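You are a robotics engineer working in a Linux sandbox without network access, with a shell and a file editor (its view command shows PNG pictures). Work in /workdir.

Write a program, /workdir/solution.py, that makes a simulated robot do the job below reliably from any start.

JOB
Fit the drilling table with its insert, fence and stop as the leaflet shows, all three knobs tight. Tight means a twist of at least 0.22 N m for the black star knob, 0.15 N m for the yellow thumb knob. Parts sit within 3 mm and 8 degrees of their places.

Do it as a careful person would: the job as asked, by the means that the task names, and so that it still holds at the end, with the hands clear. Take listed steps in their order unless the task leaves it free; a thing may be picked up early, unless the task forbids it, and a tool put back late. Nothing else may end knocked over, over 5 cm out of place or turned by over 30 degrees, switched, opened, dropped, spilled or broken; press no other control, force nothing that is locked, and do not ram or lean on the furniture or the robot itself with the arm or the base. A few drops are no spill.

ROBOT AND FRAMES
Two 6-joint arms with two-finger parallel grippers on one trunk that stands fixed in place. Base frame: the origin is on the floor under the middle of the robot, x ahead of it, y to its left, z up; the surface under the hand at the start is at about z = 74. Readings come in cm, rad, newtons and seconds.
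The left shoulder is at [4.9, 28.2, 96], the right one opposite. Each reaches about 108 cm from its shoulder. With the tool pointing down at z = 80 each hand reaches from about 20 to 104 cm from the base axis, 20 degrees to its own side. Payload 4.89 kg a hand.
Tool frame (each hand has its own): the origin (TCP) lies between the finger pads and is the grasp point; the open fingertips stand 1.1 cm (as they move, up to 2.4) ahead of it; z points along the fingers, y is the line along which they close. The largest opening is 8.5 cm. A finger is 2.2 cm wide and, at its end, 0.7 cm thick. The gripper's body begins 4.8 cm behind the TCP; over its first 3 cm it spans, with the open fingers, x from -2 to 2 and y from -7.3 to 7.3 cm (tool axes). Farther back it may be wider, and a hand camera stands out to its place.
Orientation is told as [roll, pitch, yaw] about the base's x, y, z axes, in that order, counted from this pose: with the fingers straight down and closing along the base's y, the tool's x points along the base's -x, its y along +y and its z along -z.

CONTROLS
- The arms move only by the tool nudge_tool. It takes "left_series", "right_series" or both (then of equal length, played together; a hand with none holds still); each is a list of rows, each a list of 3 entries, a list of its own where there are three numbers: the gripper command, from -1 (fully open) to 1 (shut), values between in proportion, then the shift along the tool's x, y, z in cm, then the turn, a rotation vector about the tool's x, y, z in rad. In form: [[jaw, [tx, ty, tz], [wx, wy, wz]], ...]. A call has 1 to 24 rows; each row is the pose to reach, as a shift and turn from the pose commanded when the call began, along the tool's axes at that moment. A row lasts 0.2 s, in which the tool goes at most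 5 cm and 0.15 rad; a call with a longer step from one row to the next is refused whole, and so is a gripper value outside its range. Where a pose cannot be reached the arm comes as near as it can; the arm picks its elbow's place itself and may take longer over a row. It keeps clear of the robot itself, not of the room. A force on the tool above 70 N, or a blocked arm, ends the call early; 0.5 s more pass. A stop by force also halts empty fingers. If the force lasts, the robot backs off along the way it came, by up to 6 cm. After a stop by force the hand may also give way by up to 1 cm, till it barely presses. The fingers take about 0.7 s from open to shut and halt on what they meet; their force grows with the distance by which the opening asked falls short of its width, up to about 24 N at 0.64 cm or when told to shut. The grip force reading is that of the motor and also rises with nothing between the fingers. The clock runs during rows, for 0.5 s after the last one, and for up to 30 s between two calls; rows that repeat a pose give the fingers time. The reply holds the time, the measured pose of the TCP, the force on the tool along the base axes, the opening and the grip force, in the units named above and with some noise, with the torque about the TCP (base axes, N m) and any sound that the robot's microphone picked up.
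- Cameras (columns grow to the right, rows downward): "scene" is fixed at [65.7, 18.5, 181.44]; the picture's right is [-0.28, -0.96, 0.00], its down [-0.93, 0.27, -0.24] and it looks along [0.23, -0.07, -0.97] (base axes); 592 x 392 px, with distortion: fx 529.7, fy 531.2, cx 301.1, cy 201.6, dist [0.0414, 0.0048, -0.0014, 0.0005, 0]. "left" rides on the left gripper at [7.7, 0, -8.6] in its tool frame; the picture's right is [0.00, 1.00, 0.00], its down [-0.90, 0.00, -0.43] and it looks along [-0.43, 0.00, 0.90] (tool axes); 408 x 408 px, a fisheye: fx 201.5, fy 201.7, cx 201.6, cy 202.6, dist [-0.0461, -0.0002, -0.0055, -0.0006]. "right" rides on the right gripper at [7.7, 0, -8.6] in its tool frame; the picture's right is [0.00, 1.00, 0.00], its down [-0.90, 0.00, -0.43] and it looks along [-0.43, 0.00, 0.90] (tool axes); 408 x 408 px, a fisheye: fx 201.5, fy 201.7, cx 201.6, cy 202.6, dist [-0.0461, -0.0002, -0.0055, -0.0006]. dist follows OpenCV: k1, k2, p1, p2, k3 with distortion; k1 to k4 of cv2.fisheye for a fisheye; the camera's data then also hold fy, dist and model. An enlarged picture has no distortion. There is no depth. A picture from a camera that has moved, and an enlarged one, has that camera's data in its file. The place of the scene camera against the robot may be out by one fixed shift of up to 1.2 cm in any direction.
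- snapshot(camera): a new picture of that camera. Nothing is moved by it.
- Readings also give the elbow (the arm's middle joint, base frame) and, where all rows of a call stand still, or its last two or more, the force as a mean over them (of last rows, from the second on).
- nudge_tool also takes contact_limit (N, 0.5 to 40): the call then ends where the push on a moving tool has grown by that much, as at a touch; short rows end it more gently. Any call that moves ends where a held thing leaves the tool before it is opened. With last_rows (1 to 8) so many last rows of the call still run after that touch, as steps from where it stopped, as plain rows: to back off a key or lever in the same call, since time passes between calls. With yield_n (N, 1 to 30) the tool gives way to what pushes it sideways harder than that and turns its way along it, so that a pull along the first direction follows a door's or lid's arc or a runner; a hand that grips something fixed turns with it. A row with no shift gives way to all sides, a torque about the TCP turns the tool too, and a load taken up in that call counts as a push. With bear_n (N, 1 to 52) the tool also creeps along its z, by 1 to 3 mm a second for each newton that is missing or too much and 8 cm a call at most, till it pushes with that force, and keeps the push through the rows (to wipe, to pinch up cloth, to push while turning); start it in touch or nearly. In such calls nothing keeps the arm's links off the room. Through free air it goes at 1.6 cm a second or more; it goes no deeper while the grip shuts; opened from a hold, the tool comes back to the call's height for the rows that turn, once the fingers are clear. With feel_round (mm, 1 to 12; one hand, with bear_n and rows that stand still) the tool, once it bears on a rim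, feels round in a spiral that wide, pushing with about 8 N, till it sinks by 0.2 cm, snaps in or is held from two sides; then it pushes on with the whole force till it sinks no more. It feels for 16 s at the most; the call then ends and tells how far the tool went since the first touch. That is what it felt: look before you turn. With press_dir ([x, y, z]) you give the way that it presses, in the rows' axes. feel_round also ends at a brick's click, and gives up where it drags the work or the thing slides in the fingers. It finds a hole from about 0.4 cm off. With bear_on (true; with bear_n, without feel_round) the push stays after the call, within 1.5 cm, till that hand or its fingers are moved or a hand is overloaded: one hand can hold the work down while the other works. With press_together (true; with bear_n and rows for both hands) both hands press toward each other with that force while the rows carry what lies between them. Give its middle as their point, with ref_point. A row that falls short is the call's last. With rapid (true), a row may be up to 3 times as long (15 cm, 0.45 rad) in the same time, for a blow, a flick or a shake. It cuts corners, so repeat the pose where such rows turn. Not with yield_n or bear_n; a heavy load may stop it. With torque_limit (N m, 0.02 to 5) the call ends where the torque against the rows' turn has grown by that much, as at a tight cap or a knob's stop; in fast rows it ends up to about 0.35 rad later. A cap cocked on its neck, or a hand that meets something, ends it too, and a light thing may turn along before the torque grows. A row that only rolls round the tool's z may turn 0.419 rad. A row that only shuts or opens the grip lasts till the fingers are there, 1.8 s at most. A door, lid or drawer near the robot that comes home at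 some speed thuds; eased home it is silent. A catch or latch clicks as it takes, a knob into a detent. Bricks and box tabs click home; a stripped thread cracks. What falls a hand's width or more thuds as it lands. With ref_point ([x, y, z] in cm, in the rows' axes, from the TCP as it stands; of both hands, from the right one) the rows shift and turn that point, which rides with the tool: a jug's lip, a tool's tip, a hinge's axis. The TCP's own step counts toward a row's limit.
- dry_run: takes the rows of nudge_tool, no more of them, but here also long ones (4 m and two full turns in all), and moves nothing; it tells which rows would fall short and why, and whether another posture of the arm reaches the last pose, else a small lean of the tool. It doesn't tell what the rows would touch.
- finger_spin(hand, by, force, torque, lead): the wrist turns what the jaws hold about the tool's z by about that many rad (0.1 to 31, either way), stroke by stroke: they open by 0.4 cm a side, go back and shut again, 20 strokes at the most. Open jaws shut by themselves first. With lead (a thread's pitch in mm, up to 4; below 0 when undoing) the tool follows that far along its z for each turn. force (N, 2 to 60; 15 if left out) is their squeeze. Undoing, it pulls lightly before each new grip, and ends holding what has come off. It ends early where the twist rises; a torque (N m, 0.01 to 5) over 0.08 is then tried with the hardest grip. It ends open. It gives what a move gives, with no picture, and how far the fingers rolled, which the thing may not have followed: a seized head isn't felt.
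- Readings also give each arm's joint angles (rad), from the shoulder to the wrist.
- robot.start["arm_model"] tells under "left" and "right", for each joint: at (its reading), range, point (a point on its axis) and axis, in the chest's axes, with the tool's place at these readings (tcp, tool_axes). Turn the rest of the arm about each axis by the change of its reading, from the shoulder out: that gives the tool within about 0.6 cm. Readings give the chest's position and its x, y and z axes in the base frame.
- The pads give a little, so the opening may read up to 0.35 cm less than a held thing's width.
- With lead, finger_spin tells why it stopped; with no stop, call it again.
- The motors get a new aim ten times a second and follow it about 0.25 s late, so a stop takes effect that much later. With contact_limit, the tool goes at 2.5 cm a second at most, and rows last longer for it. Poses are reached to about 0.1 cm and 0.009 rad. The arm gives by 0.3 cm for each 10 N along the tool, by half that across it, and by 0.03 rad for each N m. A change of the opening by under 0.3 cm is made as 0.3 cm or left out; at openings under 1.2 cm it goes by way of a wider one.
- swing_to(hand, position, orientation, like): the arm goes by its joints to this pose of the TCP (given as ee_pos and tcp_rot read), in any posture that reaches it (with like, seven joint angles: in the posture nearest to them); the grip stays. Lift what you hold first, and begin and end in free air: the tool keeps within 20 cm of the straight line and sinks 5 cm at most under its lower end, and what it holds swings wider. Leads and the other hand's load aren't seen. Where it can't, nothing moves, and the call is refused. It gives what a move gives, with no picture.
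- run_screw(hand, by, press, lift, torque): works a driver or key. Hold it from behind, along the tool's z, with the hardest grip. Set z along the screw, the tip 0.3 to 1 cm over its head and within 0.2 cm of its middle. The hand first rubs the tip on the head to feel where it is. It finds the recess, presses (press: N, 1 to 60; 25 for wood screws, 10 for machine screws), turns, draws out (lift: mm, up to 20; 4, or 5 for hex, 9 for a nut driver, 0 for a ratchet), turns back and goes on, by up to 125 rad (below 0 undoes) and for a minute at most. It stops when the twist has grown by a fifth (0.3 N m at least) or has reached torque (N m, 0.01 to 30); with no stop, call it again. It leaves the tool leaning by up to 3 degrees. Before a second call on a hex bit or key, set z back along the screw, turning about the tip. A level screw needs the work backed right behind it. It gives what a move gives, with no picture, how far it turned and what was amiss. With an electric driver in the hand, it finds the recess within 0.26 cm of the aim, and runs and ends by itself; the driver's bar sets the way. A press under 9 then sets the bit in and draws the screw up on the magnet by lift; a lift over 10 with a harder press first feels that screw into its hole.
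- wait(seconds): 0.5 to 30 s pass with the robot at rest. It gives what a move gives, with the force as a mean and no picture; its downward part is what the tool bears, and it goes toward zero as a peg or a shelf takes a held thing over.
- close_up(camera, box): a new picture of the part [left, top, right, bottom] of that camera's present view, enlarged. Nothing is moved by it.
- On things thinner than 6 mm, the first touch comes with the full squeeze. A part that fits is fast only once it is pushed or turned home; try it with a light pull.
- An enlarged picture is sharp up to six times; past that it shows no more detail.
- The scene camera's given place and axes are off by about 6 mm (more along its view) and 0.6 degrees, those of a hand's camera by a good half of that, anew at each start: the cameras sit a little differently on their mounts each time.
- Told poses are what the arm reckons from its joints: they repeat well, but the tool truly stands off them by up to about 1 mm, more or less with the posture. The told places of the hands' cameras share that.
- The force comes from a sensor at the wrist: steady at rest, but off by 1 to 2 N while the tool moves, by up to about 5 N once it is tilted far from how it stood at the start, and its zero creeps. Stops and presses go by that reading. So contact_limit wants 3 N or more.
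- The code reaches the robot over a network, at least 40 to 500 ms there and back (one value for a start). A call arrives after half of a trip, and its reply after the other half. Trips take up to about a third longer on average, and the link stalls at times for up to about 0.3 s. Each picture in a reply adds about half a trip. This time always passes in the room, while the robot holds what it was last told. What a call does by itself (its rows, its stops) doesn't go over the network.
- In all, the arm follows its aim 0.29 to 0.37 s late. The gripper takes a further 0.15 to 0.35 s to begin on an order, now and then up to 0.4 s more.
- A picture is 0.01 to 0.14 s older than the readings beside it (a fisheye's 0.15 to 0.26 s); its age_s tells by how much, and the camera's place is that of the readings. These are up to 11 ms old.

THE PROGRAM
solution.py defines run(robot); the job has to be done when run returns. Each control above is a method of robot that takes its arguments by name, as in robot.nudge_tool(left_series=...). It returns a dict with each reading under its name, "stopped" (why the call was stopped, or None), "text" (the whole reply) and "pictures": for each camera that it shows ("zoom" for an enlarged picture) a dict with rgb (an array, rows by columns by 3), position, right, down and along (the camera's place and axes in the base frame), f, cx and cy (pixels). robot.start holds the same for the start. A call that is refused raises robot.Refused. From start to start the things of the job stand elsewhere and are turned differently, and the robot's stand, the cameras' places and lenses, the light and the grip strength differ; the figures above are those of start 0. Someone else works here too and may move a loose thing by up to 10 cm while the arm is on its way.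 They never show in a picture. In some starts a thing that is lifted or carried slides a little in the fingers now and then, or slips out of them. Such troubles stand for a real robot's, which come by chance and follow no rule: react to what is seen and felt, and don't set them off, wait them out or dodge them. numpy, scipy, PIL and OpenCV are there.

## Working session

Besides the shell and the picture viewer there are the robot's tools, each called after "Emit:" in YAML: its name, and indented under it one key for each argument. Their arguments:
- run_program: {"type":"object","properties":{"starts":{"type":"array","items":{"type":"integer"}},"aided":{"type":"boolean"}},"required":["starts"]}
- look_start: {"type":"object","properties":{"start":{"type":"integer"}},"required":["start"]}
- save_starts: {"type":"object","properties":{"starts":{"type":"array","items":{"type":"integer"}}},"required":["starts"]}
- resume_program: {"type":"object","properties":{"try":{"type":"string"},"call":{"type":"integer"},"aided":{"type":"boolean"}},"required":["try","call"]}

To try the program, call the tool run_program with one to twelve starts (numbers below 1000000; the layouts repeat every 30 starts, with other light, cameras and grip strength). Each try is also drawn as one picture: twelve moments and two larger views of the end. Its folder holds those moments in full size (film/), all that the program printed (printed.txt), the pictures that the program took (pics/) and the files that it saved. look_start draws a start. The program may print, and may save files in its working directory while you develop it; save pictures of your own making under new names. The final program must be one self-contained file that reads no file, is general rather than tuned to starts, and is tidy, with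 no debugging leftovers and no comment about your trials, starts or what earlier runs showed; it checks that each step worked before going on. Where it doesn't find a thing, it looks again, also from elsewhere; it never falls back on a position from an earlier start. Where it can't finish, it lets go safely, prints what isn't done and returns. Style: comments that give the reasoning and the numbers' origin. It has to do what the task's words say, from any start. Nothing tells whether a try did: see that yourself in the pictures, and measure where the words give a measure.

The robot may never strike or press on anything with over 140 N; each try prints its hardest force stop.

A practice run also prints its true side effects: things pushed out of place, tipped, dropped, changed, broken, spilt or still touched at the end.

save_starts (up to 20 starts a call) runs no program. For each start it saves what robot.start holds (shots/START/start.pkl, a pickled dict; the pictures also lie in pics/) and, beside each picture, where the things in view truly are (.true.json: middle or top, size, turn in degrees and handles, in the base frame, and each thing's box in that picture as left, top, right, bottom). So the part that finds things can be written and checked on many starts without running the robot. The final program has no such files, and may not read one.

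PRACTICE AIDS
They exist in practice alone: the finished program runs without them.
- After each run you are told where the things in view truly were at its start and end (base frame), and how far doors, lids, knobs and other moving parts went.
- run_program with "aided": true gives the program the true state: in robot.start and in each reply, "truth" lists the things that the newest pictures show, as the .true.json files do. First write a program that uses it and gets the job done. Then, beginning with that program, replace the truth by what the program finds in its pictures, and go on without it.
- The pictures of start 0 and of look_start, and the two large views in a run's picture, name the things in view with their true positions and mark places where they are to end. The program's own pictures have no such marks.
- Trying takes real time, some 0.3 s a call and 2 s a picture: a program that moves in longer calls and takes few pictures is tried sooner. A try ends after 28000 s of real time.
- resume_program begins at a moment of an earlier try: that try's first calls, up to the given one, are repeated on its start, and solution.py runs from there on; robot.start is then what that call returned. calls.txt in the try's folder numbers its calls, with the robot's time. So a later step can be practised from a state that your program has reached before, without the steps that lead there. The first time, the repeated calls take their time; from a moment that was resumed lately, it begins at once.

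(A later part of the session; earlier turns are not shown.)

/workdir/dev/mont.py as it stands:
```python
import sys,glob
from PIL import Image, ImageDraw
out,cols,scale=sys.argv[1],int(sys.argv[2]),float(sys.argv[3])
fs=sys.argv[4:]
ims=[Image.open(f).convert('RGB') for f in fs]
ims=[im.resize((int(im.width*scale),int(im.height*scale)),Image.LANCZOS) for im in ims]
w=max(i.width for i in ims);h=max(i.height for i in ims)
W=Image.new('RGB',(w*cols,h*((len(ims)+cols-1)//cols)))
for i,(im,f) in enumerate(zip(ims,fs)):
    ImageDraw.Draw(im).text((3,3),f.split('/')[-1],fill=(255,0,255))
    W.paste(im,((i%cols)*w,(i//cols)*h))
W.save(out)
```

View /workdir/pics/m.png

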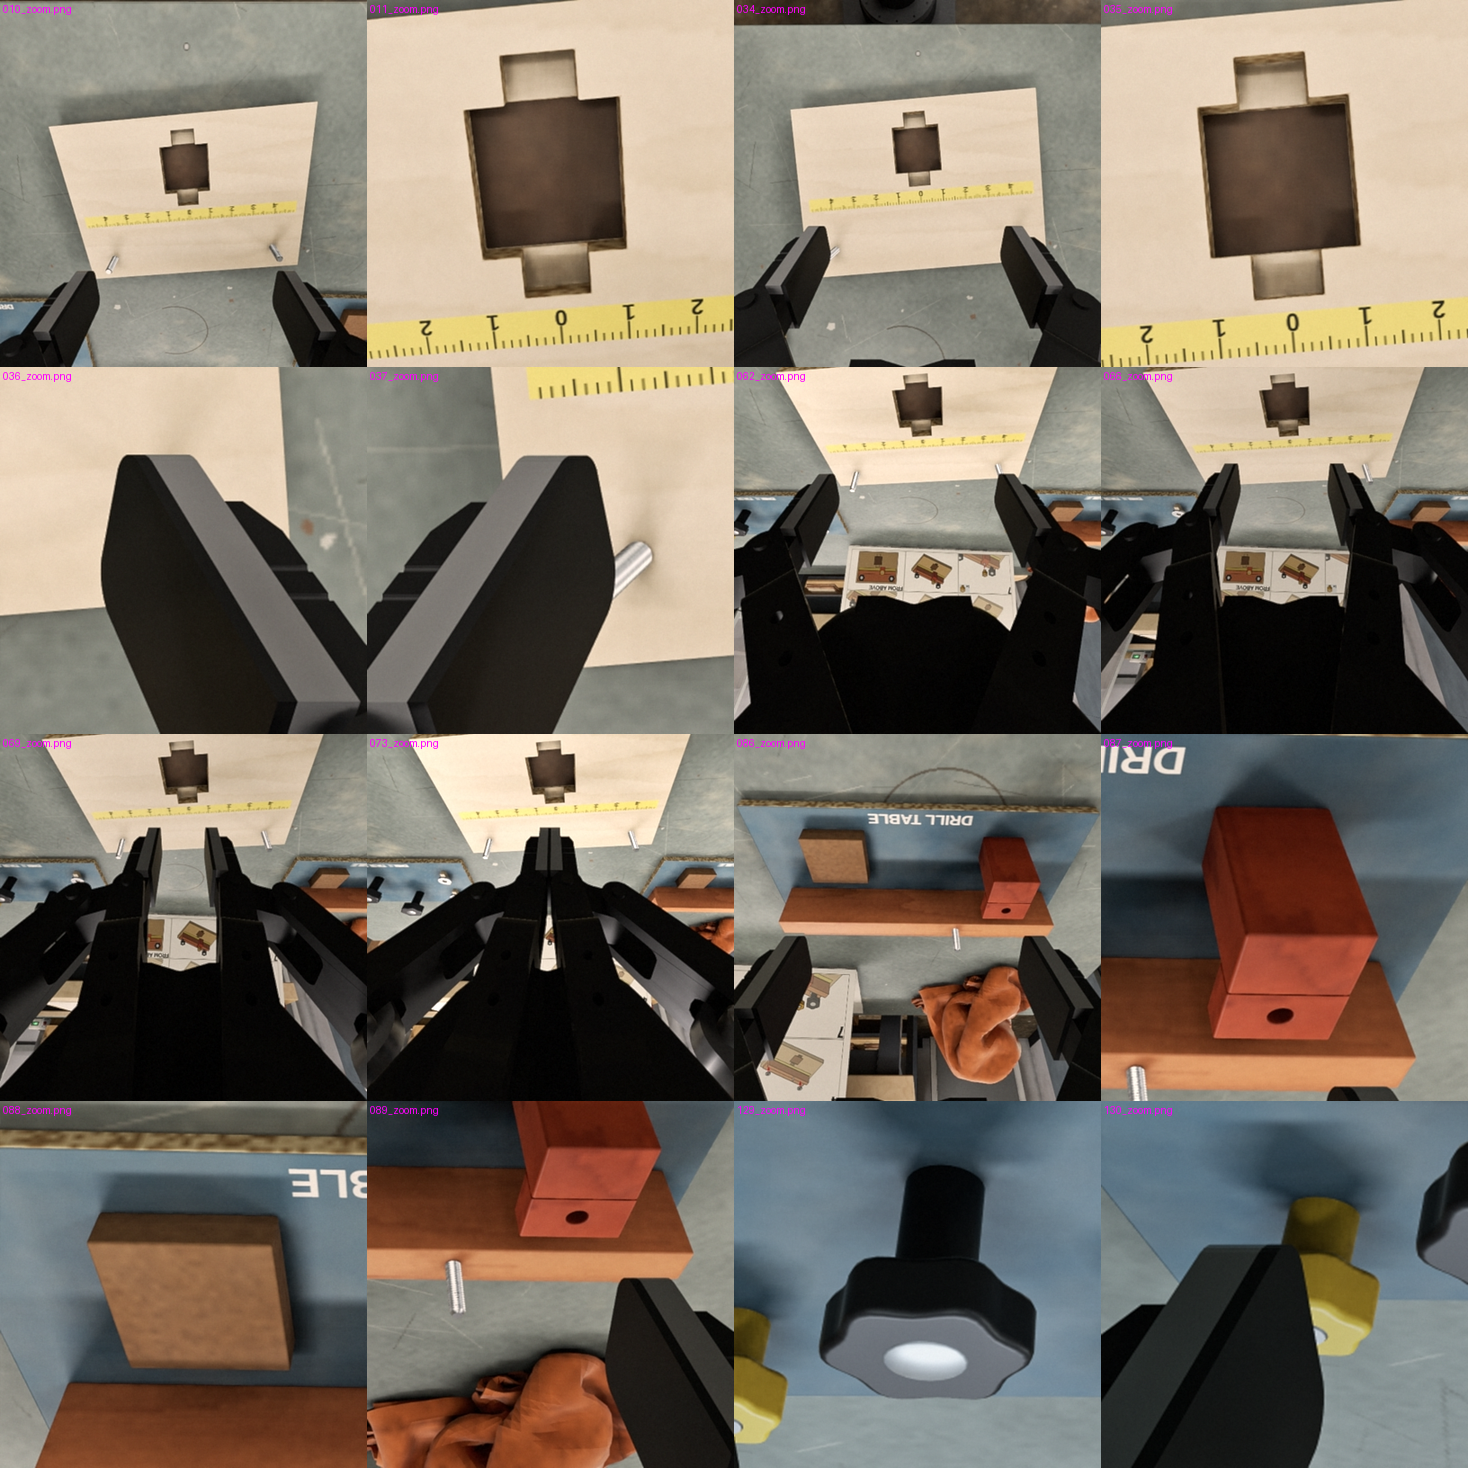

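View /workdir/pics/m2.png

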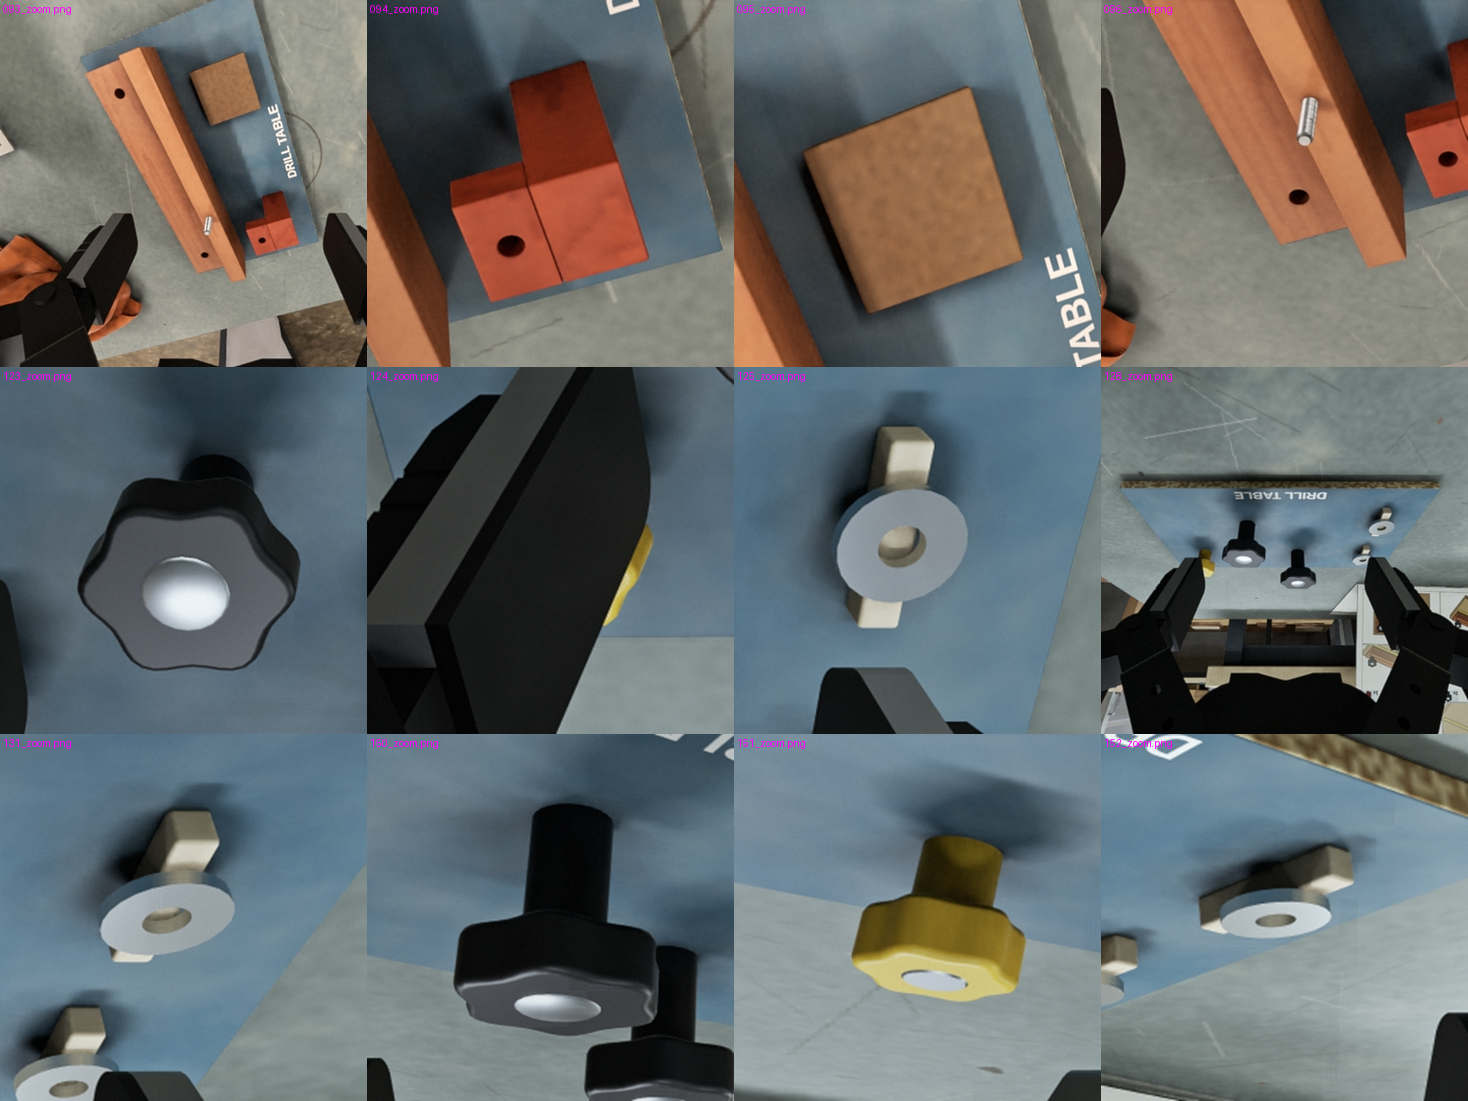

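```bash
cd /workdir; cat > dev/geo.py <<'EOF'
# offline: measure the geometry from many views
import numpy as np, cv2, pickle, sys
from scipy.spatial.transform import Rotation as Rot
from scipy.optimize import least_squares
np.set_printoptions(precision=3,suppress=True,linewidth=200)
def seg(a,b,n):
    a,b=np.array(a,float),np.array(b,float); t=(np.arange(n)+.5)/n
    t=0.08+0.84*t
    return a+t[:,None]*(b-a), np.tile((b-a)/np.linalg.norm(b-a),(n,1))
def loop(pts,z,n): return [seg([*pts[i],z],[*pts[(i+1)%len(pts)],z],n) for i in range(len(pts))]
def ring(x,y,z,r,n=24,lobe=0,ph=0):
    a=np.arange(n)*2*np.pi/n
    f=lambda a:np.c_[x+(r+lobe*np.cos(6*a))*np.cos(a+ph),y+(r+lobe*np.cos(6*a))*np.sin(a+ph),np.full(n,z)]
    T=f(a+1e-3)-f(a-1e-3)
    return f(a),T/np.linalg.norm(T,axis=1)[:,None]
def sides(x,y,r,z0,z1,eye,n=8):
    d=np.array([eye[0]-x,eye[1]-y]); D=np.linalg.norm(d); a=np.arctan2(d[1],d[0]); b=np.arccos(min(1,r/D))
    return [seg([x+r*np.cos(a+s*b),y+r*np.sin(a+s*b),z0],[x+r*np.cos(a+s*b),y+r*np.sin(a+s*b),z1],n) for s in(1,-1)]
def boxe(lo,hi,n=(8,8,8)):
    out=[]
    for k in range(3):
        i,j=[(1,2),(0,2),(0,1)][k]
        for u in(lo[i],hi[i]):
            for v in(lo[j],hi[j]):
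                a=np.zeros(3);a[i]=u;a[j]=v;b=a.copy();a[k]=lo[k];b[k]=hi[k]; out.append(seg(a,b,n[k]))
    return out
def hit_box(P,eye,lo,hi,m=0.03):
    lo=np.array(lo)+m;hi=np.array(hi)-m; d=eye-P; d=np.where(abs(d)<1e-9,1e-9,d)
    t0=(lo-P)/d;t1=(hi-P)/d
    a=np.minimum(t0,t1).max(1);b=np.maximum(t0,t1).min(1)
    return (a<b)&(b>0)&(a<1)
def hit_cyl(P,eye,x,y,r,z0,z1,m=0.03):
    d=eye-P; ta=(z0+m-P[:,2])/d[:,2];tb=(z1-m-P[:,2])/d[:,2]
    a=np.maximum(np.minimum(ta,tb),0);b=np.minimum(np.maximum(ta,tb),1)
    o=P[:,:2]-[x,y]; t=np.clip(-(o*d[:,:2]).sum(1)/(d[:,:2]**2).sum(1),a,b)
    return (a<b)&(np.linalg.norm(o+t[:,None]*d[:,:2],axis=1)<r-m)
def cam(v,c):
    A=np.array([v['right'],v['down'],v['along']]); U,_,Vt=np.linalg.svd(A);A=U@Vt
    return v['position']+A.T@c[:3], Rot.from_rotvec(c[3:6]).as_matrix()@A
def proj(v,C,A,P):
    q=(P-C)@A.T; return q[:,:2]/q[:,2:]*v['f']+[v['cx'],v['cy']]
def fingers(v,P,C):
    p,R=v['tcp']; Q=(P-p)@R; e=(C-p)@R; g=v['gap']/2
    h=np.zeros(len(P),bool)
    for s in(1,-1):
        for (y0,y1,z1,w) in((g-.3,g+1.0,1.5,1.4),(g-.3,g+2,0.2,1.4),(g-.3,9,-2,2.2)):
            h|=hit_box(Q,e,[-w,min(s*y0,s*y1),-9],[w,max(s*y0,s*y1),z1],0)
    return h|hit_box(Q,e,[-3.8,-5,-12],[3.8,5,-6],0)
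def fit(views,model,g,free,c,cfree=True,radii=(20,12,8,5,4,3,3),show=None):
    g=dict(g); c=np.array(c,float)
    for v in views: v['im']=cv2.GaussianBlur(v['rgb'].astype(np.float32),(0,0),0.8)
    def pts(g,v,c):
        C,A=cam(v,c); R=Rot.from_euler('z',g['yaw']).as_matrix(); o=np.array([g['x'],g['y'],g['z']])
        eye=(C-o)@R; E,bx,cy=model(g,eye)
        P=np.vstack([e[0] for e in E]);T=np.vstack([e[1] for e in E])
        return P,T,bx,cy,eye,R,o,C,A
    for rad in radii:
        obs=[]
        for v in views:
            P,T,bx,cy,eye,R,o,C,A=pts(g,v,c); W=P@R.T+o
            ok=~fingers(v,W,C)
            for b in bx: ok&=~hit_box(P,eye,*b)
            for b in cy: ok&=~hit_cyl(P,eye,*b)
            u=proj(v,C,A,W);t=proj(v,C,A,W+0.01*T@R.T)-u;t/=np.linalg.norm(t,axis=1)[:,None];n=t@[[0,1],[-1,0]]
            ok&=((u>4)&(u<403)).all(1)&((W-C)@A[2]>1)
            i=np.where(ok)[0]
            if len(i)==0: obs.append(None);continue
            r=max(2.5,rad*min(1,v['f']/700)); s=np.arange(-r-.5,r+.51,.5)
            pr=0
            for k in(-1,0,1):
                X=(u[i,None]+s[None,:,None]*n[i,None]+k*t[i,None]).astype(np.float32)
                pr=pr+cv2.remap(v['im'],X[...,0],X[...,1],cv2.INTER_CUBIC,borderMode=cv2.BORDER_REPLICATE)/3
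            G=np.linalg.norm(pr[:,2:]-pr[:,:-2],axis=2); s=s[1:-1]
            pk=np.zeros_like(G);pk[:,1:-1]=G[:,1:-1]*((G[:,1:-1]>=G[:,:-2])&(G[:,1:-1]>=G[:,2:]))
            j=(np.minimum(pk,25)*np.exp(-.5*(s/r*1.3)**2)).argmax(1).clip(1,len(s)-2);k=np.arange(len(i))
            a,b,d=G[k,j-1],G[k,j],G[k,j+1];off=s[j]+.25*(a-d)/np.minimum(a-2*b+d,-1e-6)
            good=pk[k,j]>4
            obs.append((i[good],(u[i]+off[:,None]*n[i])[good],n[i][good],u[i]))
        def unpack(x):
            gg=dict(g);gg.update(zip(free,x));return gg,(x[len(free):] if cfree else c)
        def res(x):
            gg,cc=unpack(x);out=[]
            for v,ob in zip(views,obs):
                if ob is None: continue
                P,T,bx,cy,eye,R,o,C,A=pts(gg,v,cc)
                out.append(((proj(v,C,A,P[ob[0]]@R.T+o)-ob[1])*ob[2]).sum(1))
            return np.concatenate(out)
        x0=np.r_[[g[k] for k in free],c if cfree else []]
        s=least_squares(res,x0,loss='cauchy',f_scale=max(.6,rad/6),x_scale='jac',max_nfev=12)
        g,c=unpack(s.x)
    r=res(s.x);print('n',len(r),'median px',np.median(abs(r)).round(2),{k:round(float(g[k]),3) for k in free},'cam',c[:3],c[3:]*57.3)
    if show:
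        ims=[]
        for v,ob in zip(views,obs):
            im=cv2.resize(v['rgb'],None,fx=2,fy=2,interpolation=cv2.INTER_CUBIC)
            if ob is not None:
                for p in ob[3]: cv2.circle(im,tuple(((p*2+.5)*16).astype(int)),20,(0,255,0),-1,cv2.LINE_AA,4)
            ims.append(im)
        ims=[ims[k] for k in show]
        cv2.imwrite('pics/m.png',np.vstack([np.hstack(ims[k:k+2]) for k in range(0,len(ims),2)])[...,::-1])
    return g,c
def table(g,eye):
    W,L=g['W']/2,g['L']/2;px,a,b,nw,nl=g['px'],g['pa']/2,g['pb']/2,g['nw']/2,g['nl']
    E=loop([(-W,-L),(W,-L),(W,L),(-W,L)],0,30)
    E+=loop([(px-a,-b),(px-a,-nw),(px-nl,-nw),(px-nl,nw),(px-a,nw),(px-a,b),(px+a,b),(px+a,nw),(px+nl,nw),(px+nl,-nw),(px+a,-nw),(px+a,-b)],0,6)
    E+=loop([(g['r0'],-g['rl']),(g['r1'],-g['rl']),(g['r1'],g['rl']),(g['r0'],g['rl'])],0,15)
    cy=[]
    for s in(1,-1):
        E+=sides(g['sx'],s*g['sy'],g['sr'],0.3,g['sh'],eye)+[ring(g['sx'],s*g['sy'],g['sh'],g['sr'],12)];cy.append((g['sx'],s*g['sy'],g['sr'],0,g['sh']))
    return E,[],cy
if __name__=='__main__':
    S=pickle.load(open('runs/006_start0/shots.pkl','rb'))
    g=dict(x=69,y=8.2,z=76.5,yaw=0.087,W=19,L=27,px=-3.5,pa=5.2,pb=5.2,nw=2.6,nl=4.2,r0=1.2,r1=2.6,rl=12.3,sx=6.6,sy=10.5,sr=.4,sh=3)
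    V=S[:26]
    g,c=fit(V,table,g,['x','y','z','yaw'],np.zeros(6))
    g,c=fit(V,table,g,[k for k in g],c,radii=(12,8,5,3,3),show=[0,1,22,24])
    pickle.dump((g,c),open('dev/tab.pkl','wb'))
    for k in (0,2,4,6,8,10,14,18,22):
        fit(S[k:k+2],table,g,['x','y','z','yaw'],c,False,radii=(3,3))
EOF
time python3 dev/geo.py
```

```text
n 2514 median px 0.38 {'x': 69.039, 'y': 8.12, 'z': 76.522, 'yaw': 0.086} cam [0.113 0.153 0.238] [-0.348  0.021 -0.065]
n 2948 median px 0.26 {'x': 69.032, 'y': 8.123, 'z': 76.555, 'yaw': 0.088, 'W': 18.947, 'L': 26.913, 'px': -3.556, 'pa': 5.333, 'pb': 5.108, 'nw': 2.415, 'nl': 4.175, 'r0': 1.252, 'r1': 2.598, 'rl': 12.472, 'sx': 6.544, 'sy': 10.09, 'sr': 0.308, 'sh': 2.86} cam [0.084 0.12  0.286] [-0.298 -0.067  0.11 ]
n 304 median px 0.15 {'x': 69.021, 'y': 8.128, 'z': 76.577, 'yaw': 0.087} cam [0.084 0.12  0.286] [-0.298 -0.067  0.11 ]
n 329 median px 0.19 {'x': 69.034, 'y': 8.131, 'z': 76.576, 'yaw': 0.088} cam [0.084 0.12  0.286] [-0.298 -0.067  0.11 ]
n 326 median px 0.17 {'x': 69.043, 'y': 8.111, 'z': 76.542, 'yaw': 0.088} cam [0.084 0.12  0.286] [-0.298 -0.067  0.11 ]
n 325 median px 0.19 {'x': 69.044, 'y': 8.124, 'z': 76.562, 'yaw': 0.089} cam [0.084 0.12  0.286] [-0.298 -0.067  0.11 ]
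n 305 median px 0.2 {'x': 69.011, 'y': 8.106, 'z': 76.538, 'yaw': 0.089} cam [0.084 0.12  0.286] [-0.298 -0.067  0.11 ]
n 246 median px 0.11 {'x': 69.019, 'y': 8.107, 'z': 76.567, 'yaw': 0.088} cam [0.084 0.12  0.286] [-0.298 -0.067  0.11 ]
n 309 median px 0.31 {'x': 69.028, 'y': 8.138, 'z': 76.556, 'yaw': 0.088} cam [0.084 0.12  0.286] [-0.298 -0.067  0.11 ]
n 306 median px 0.25 {'x': 69.046, 'y': 8.139, 'z': 76.529, 'yaw': 0.089} cam [0.084 0.12  0.286] [-0.298 -0.067  0.11 ]
n 275 median px 0.21 {'x': 69.029, 'y': 8.131, 'z': 76.553, 'yaw': 0.088} cam [0.084 0.12  0.286] [-0.298 -0.067  0.11 ]
real	0m48.571s
user	0m58.104s
sys	0m0.407s
```

View /workdir/pics/m.png

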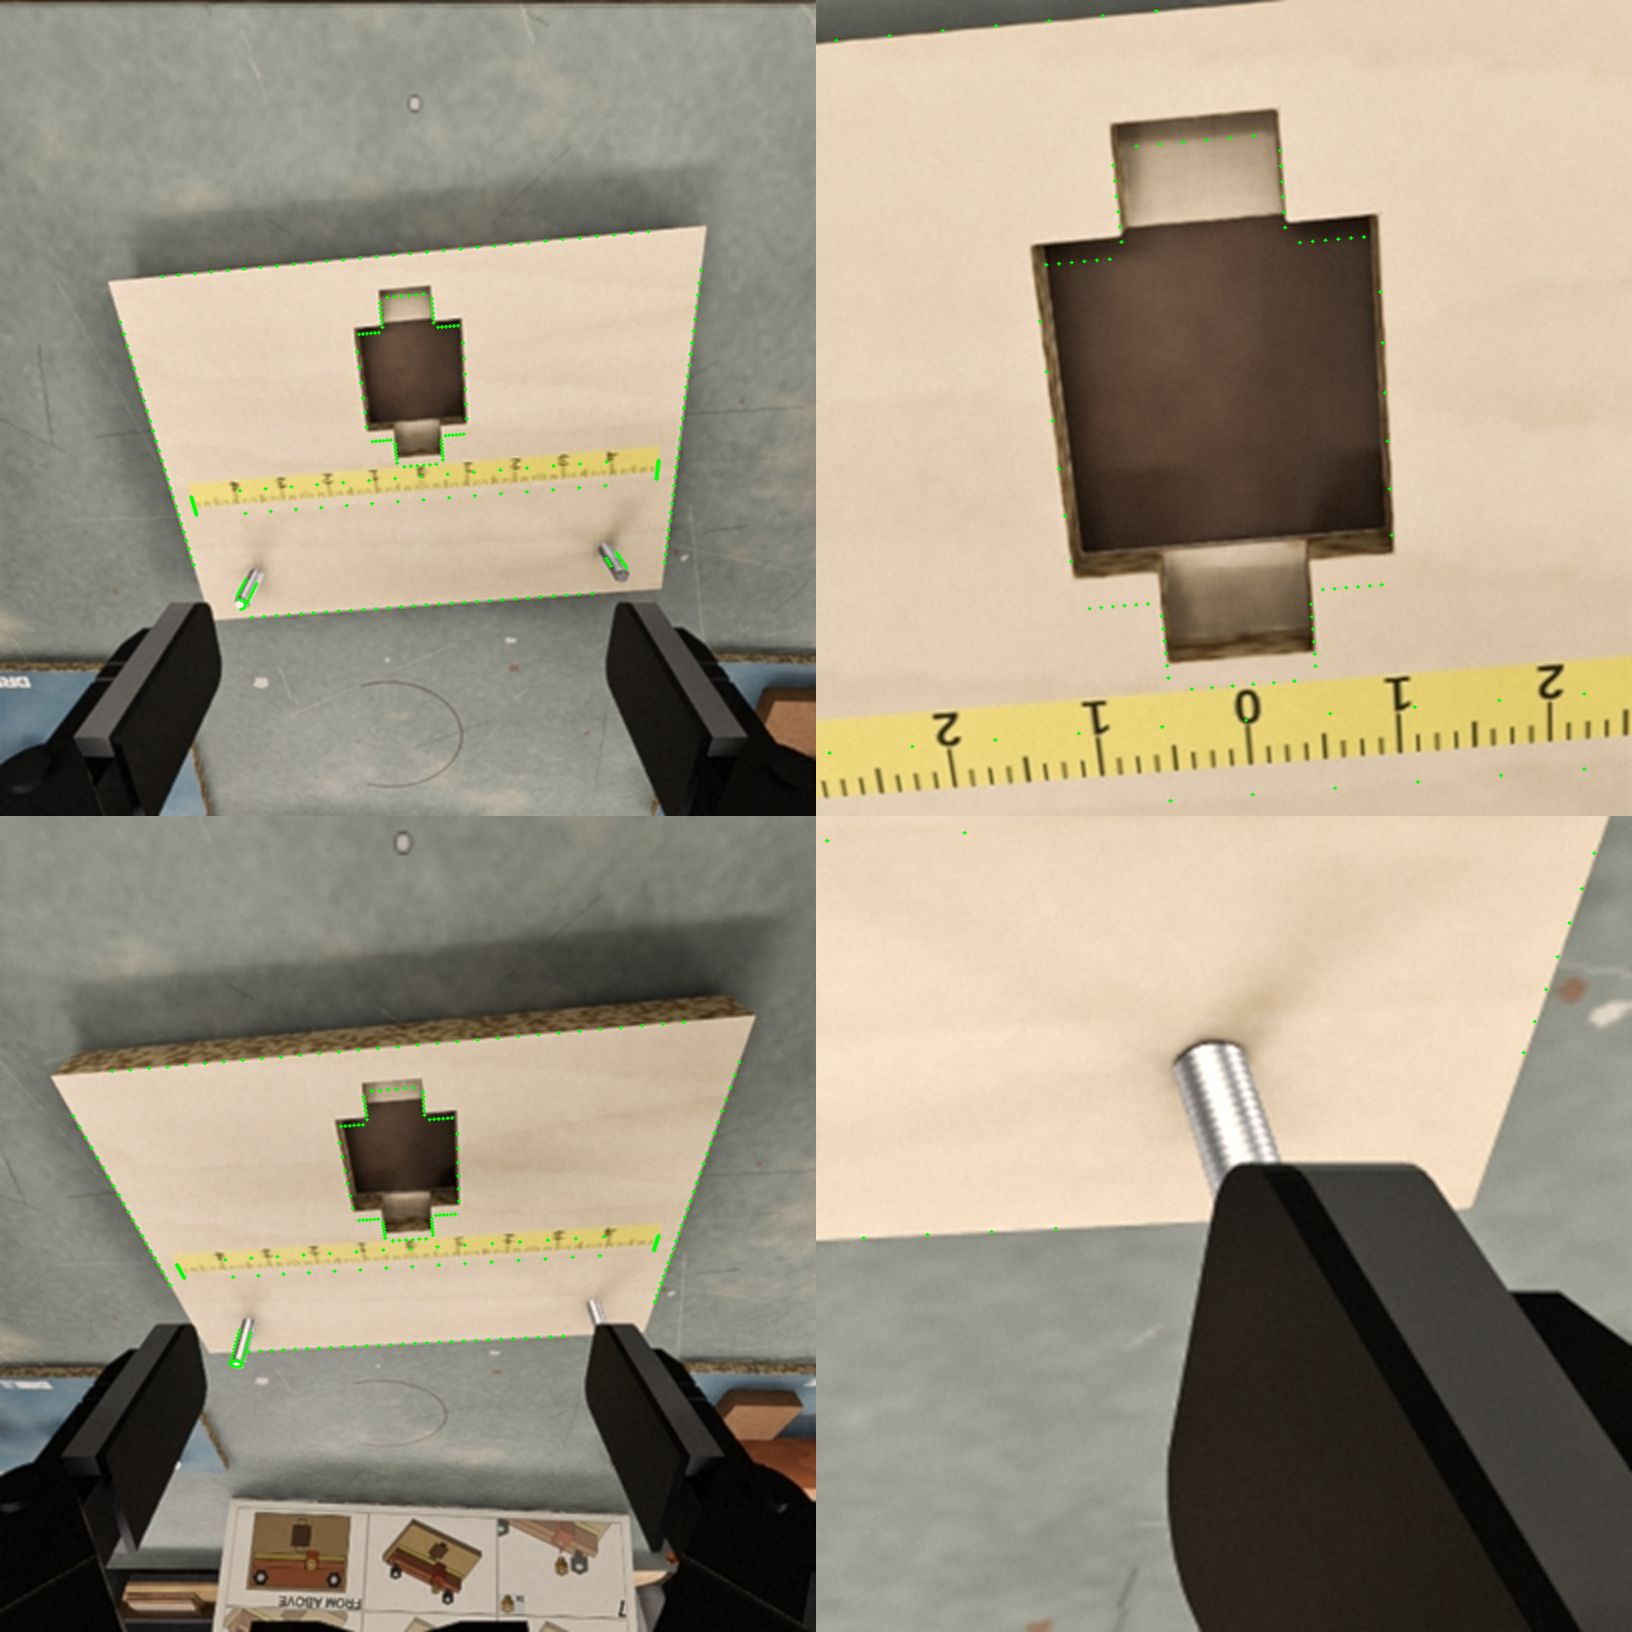

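```bash
cd /workdir; cat > dev/geo2.py <<'EOF'
import sys; sys.path.insert(0,'dev')
from geo import *
S=pickle.load(open('runs/006_start0/shots.pkl','rb'))
g,c=pickle.load(open('dev/tab.pkl','rb'))
g.update(W=19,L=27,px=-4,pa=5.2,pb=5.2,nw=2.5,nl=4.2,r0=.7,r1=2.2,rl=12.5,sx=6.5,sy=10,sr=.4,sh=3,z=76.5)
g,c=fit(S[:26],table,g,[k for k in g if k not in 'WL'],c,radii=(5,4,3,3))
def B(lo,hi): return (np.array(lo),np.array(hi))
def fence(g,eye):
    L=g['L']/2
    bx=[B([-g['t']/2,-L,0],[g['t']/2,L,g['h']]),B([0,-L,0],[g['fx'],L,g['fh']])]
    E=boxe(*bx[0],n=(4,25,6))+boxe([g['t']/2,-L,0],bx[1][1],n=(6,25,3))
    for s in(1,-1):E.append(ring(g['hx'],s*g['hy'],g['fh'],g['hr'],16))
    E+=sides(g['sx'],g['sy'],g['sr'],g['h']+.2,g['sh'],eye)+[ring(g['sx'],g['sy'],g['sh'],g['sr'],12)]
    return E,bx,[(g['sx'],g['sy'],g['sr'],g['h'],g['sh'])]
V=S[30:54]
f=dict(x=94.65,y=41,z=74.9,yaw=-.035,L=25,t=1.8,h=4.4,fx=5.4,fh=1.8,hx=3.3,hy=10,hr=.47,sx=0,sy=4.5,sr=.3,sh=6.4)
VF=V[0::4]+V[3::4]
f,_=fit(VF,fence,f,['x','y','z','yaw'],c,False,radii=(12,8,5))
f,_=fit(VF,fence,f,list(f),c,False,radii=(12,8,8,5,4,3),show=[0,2,3,8])
import os; os.rename('pics/m.png','pics/m1.png')
def stop(g,eye):
    w=g['w']/2
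    bx=[B([-g['x0']-g['d'],-w,0],[-g['x0'],w,g['h']]),B([-g['x0']-.5,-w,g['h']-g['t']],[g['x1'],w,g['h']])]
    E=boxe(*bx[0])+boxe([-g['x0'],-w,g['h']-g['t']],bx[1][1],n=(6,8,3))+[ring(0,0,g['h'],g['hr'],16)]
    return E,bx,[]
s=dict(x=90.7,y=48.05,z=74.9,yaw=-.035,w=3.4,x0=.9,d=2.6,h=5.2,t=.8,x1=.9,hr=.37)
s,_=fit(V[1::4],stop,s,['x','y','z','yaw'],c,False,radii=(12,8,5))
s,_=fit(V[1::4],stop,s,list(s),c,False,radii=(8,8,5,4,3),show=[0,1,2,3])
os.rename('pics/m.png','pics/m2.png')
def ins(g,eye):
    b=B([-g['a']/2,-g['b']/2,0],[g['a']/2,g['b']/2,g['h']]);return boxe(*b,n=(12,12,3)),[b],[]
i=dict(x=88.8,y=34.1,z=74.9,yaw=-.035,a=5,b=5,h=1.4)
i,_=fit(V[2::4],ins,i,list(i),c,False,radii=(8,8,5,4,3))
EOF
time python3 dev/geo2.py; python3 dev/mont.py pics/m.png 2 0.55 pics/m1.png pics/m2.png
```

```text
n 3734 median px 0.23 {'x': 69.033, 'y': 8.123, 'z': 76.543, 'yaw': 0.087, 'px': -3.993, 'pa': 5.113, 'pb': 5.132, 'nw': 2.425, 'nl': 4.111, 'r0': 0.622, 'r1': 2.012, 'rl': 12.52, 'sx': 6.495, 'sy': 10.011, 'sr': 0.375, 'sh': 2.892} cam [0.095 0.106 0.216] [-0.274 -0.039  0.054]
n 1154 median px 0.52 {'x': 94.678, 'y': 40.927, 'z': 74.654, 'yaw': -0.028} cam [0.095 0.106 0.216] [-0.274 -0.039  0.054]
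n 1346 median px 0.24 {'x': 94.639, 'y': 40.921, 'z': 75.003, 'yaw': -0.027, 'L': 25.0, 't': 1.748, 'h': 4.115, 'fx': 5.392, 'fh': 1.44, 'hx': 3.411, 'hy': 10.011, 'hr': 0.456, 'sx': 0.017, 'sy': 4.139, 'sr': 0.316, 'sh': 5.559} cam [0.095 0.106 0.216] [-0.274 -0.039  0.054]
n 651 median px 1.06 {'x': 90.71, 'y': 48.046, 'z': 74.922, 'yaw': -0.024} cam [0.095 0.106 0.216] [-0.274 -0.039  0.054]
n 758 median px 0.49 {'x': 90.542, 'y': 48.043, 'z': 75.007, 'yaw': -0.026, 'w': 3.381, 'x0': 0.931, 'd': 2.412, 'h': 5.128, 't': 1.141, 'x1': 1.083, 'hr': 0.367} cam [0.095 0.106 0.216] [-0.274 -0.039  0.054]
n 466 median px 0.32 {'x': 88.865, 'y': 34.066, 'z': 74.968, 'yaw': -0.026, 'a': 4.969, 'b': 4.972, 'h': 1.33} cam [0.095 0.106 0.216] [-0.274 -0.039  0.054]
real	0m26.157s
user	0m32.319s
sys	0m0.304s
```

View /workdir/pics/m.png

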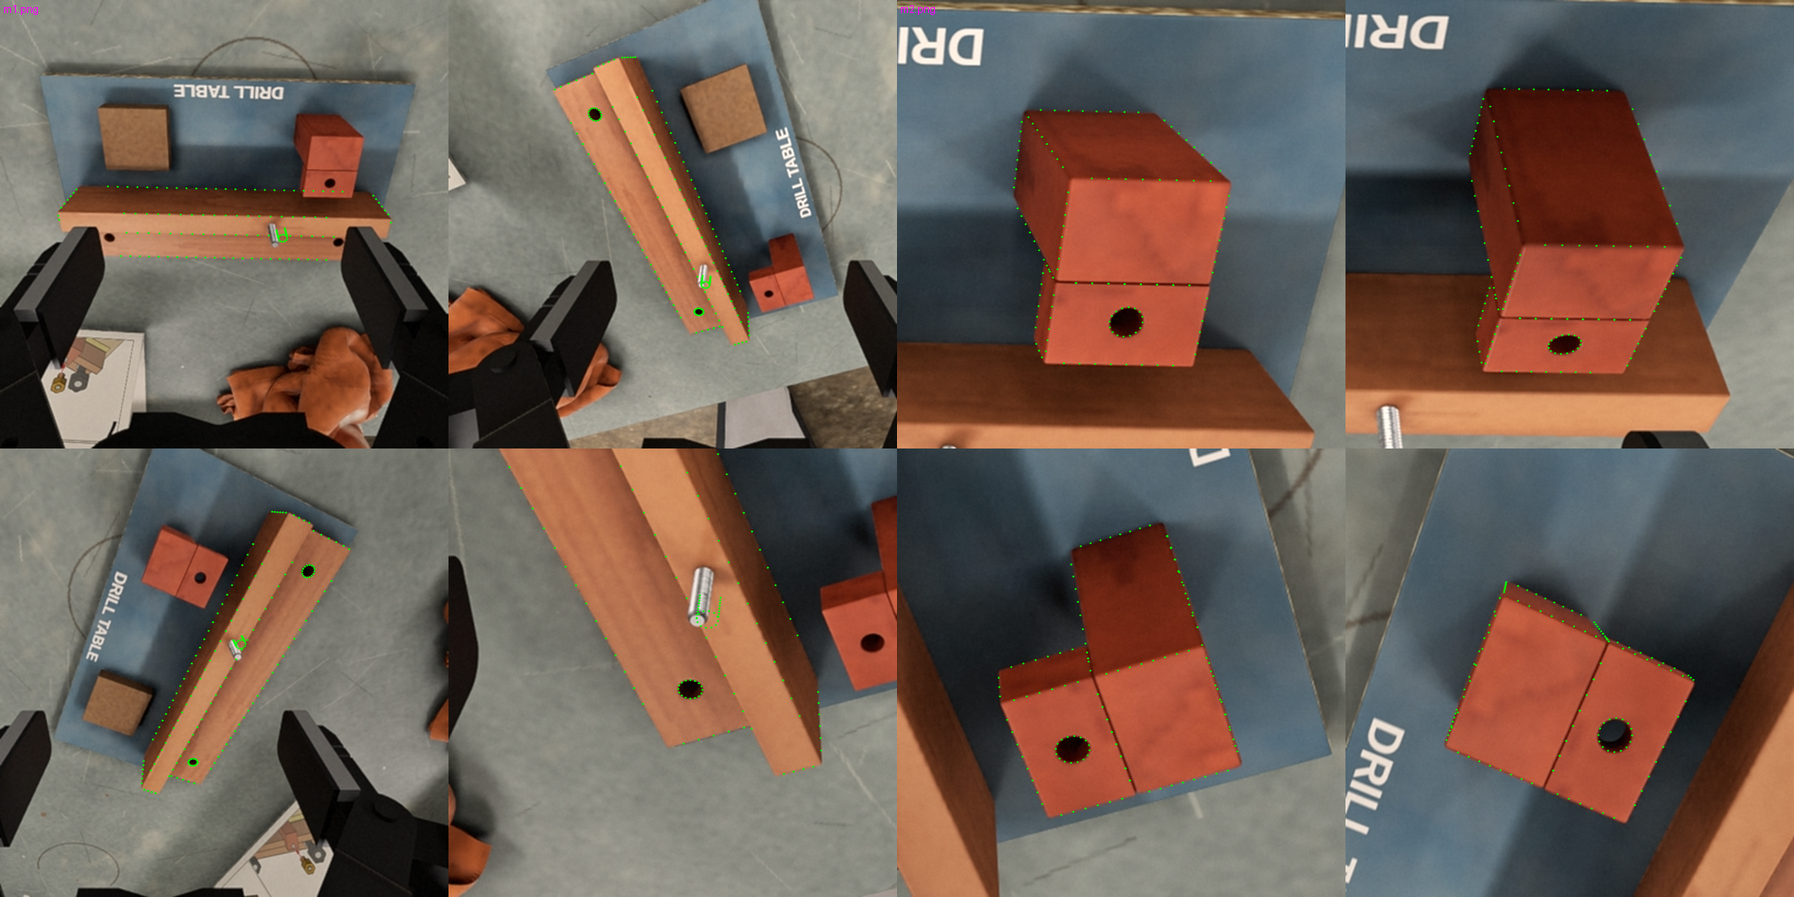

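```bash
cd /workdir; cat > dev/geo3.py <<'EOF'
import sys,os; sys.path.insert(0,'dev')
from geo import *
S=pickle.load(open('runs/006_start0/shots.pkl','rb'))
c=np.array([0.095,0.106,0.216,-0.274/57.3,-0.039/57.3,0.054/57.3])
def B(lo,hi): return (np.array(lo),np.array(hi))
def stud(g,eye):
    return sides(g['sx'],g['sy'],g['sr'],g['h']+.2,g['sh']-.1,eye)+[ring(g['sx'],g['sy'],g['sh'],g['sr'],12)],[],[(g['sx'],g['sy'],g['sr'],g['h'],g['sh'])]
V=S[30:54]
f=dict(x=94.639,y=40.921,z=74.95,yaw=-.027,h=4.2,sx=0,sy=3.7,sr=.3,sh=6.4)
f,_=fit(V[0::4]+V[3::4],stud,f,['sx','sy','sr','sh'],c,False,radii=(6,5,4,3),show=[0,7,8,9])
os.rename('pics/m.png','pics/m1.png')
V=S[54:]
def board(g,eye): return loop([(-8,-14),(8,-14),(8,14),(-8,14)],0,30),[],[]
b=dict(x=93,y=-22.5,z=74.9,yaw=0)
b,c=fit(V[0::4],board,b,list(b),np.zeros(6),radii=(14,10,6,4,3))
def knob(g,eye):
    E=[ring(0,0,g['h']-g['e'],g['r'],72,g['lobe']),ring(0,0,g['h0']+g['e'],g['r'],72,g['lobe']),ring(0,0,0,g['hr'],24),ring(0,0,g['ch'],g['cr'],24)]+sides(0,0,g['hr'],0,g['h0'],eye)
    return E,[],[(0,0,g['hr'],0,g['h0']),(0,0,g['r']-g['lobe']*.5,g['h0']+g['e'],g['h']-g['e'])]
k=dict(x=90.5,y=-26,z=74.9,yaw=1.571,r=1.9,lobe=.13,h=4.0,h0=2.7,e=.05,hr=.75,cr=.8,ch=4.0)
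k,_=fit(V[1::4],knob,k,['x','y','yaw'],c,False,radii=(10,8,6))
k,_=fit(V[1::4],knob,k,[n for n in k if n!='e'],c,False,radii=(10,8,6,4,3),show=[0,1,2,4])
os.rename('pics/m.png','pics/m2.png')
k=dict(x=96.5,y=-32,z=74.9,yaw=1.571,r=1.35,lobe=.1,h=2.7,h0=1.7,e=.05,hr=.7,cr=.55,ch=2.8)
k,_=fit(V[2::4],knob,k,['x','y','yaw'],c,False,radii=(10,8,6))
k,_=fit(V[2::4],knob,k,[n for n in k if n!='e'],c,False,radii=(10,8,6,4,3),show=[2,3,4,5])
os.rename('pics/m.png','pics/m3.png')
def wash(g,eye): return [ring(0,0,g['h'],g['r'],36),ring(0,0,0,g['r'],36),ring(0,0,g['h'],g['ri'],24)],[],[(0,0,g['r'],0,g['h'])]
w=dict(x=89.5,y=-12.5,z=75.7,yaw=0,h=.3,r=1.2,ri=.45)
w,_=fit(V[3::4],wash,w,['x','y','z','h','r','ri'],c,False,radii=(10,8,6,4,3),show=[0,1,2,4])
os.rename('pics/m.png','pics/m4.png')
EOF
time python3 dev/geo3.py; python3 dev/mont.py pics/m.png 2 0.5 pics/m[1-4].png
```

```text
n 329 median px 0.51 {'sx': -0.017, 'sy': 3.574, 'sr': 0.214, 'sh': 6.408} cam [0.095 0.106 0.216] [-0.274 -0.039  0.054]
n 636 median px 0.26 {'x': 93.091, 'y': -22.37, 'z': 74.737, 'yaw': 0.001} cam [-0.024  0.17  -0.567] [-0.256 -0.199 -0.081]
n 811 median px 1.2 {'x': 90.613, 'y': -25.914, 'yaw': 1.571} cam [-0.024  0.17  -0.567] [-0.256 -0.199 -0.081]
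n 812 median px 0.77 {'x': 90.605, 'y': -25.913, 'z': 74.793, 'yaw': 1.574, 'r': 1.912, 'lobe': 0.138, 'h': 4.101, 'h0': 2.831, 'hr': 0.846, 'cr': 0.835, 'ch': 4.115} cam [-0.024  0.17  -0.567] [-0.256 -0.199 -0.081]
n 540 median px 1.65 {'x': 96.587, 'y': -31.889, 'yaw': 1.574} cam [-0.024  0.17  -0.567] [-0.256 -0.199 -0.081]
n 570 median px 0.86 {'x': 96.62, 'y': -31.91, 'z': 74.806, 'yaw': 1.566, 'r': 1.373, 'lobe': 0.109, 'h': 2.776, 'h0': 1.608, 'hr': 0.739, 'cr': 0.561, 'ch': 2.812} cam [-0.024  0.17  -0.567] [-0.256 -0.199 -0.081]
n 432 median px 0.31 {'x': 89.585, 'y': -12.366, 'z': 75.61, 'h': 0.308, 'r': 1.203, 'ri': 0.441} cam [-0.024  0.17  -0.567] [-0.256 -0.199 -0.081]
real	0m8.584s
user	0m8.603s
sys	0m0.328s
```

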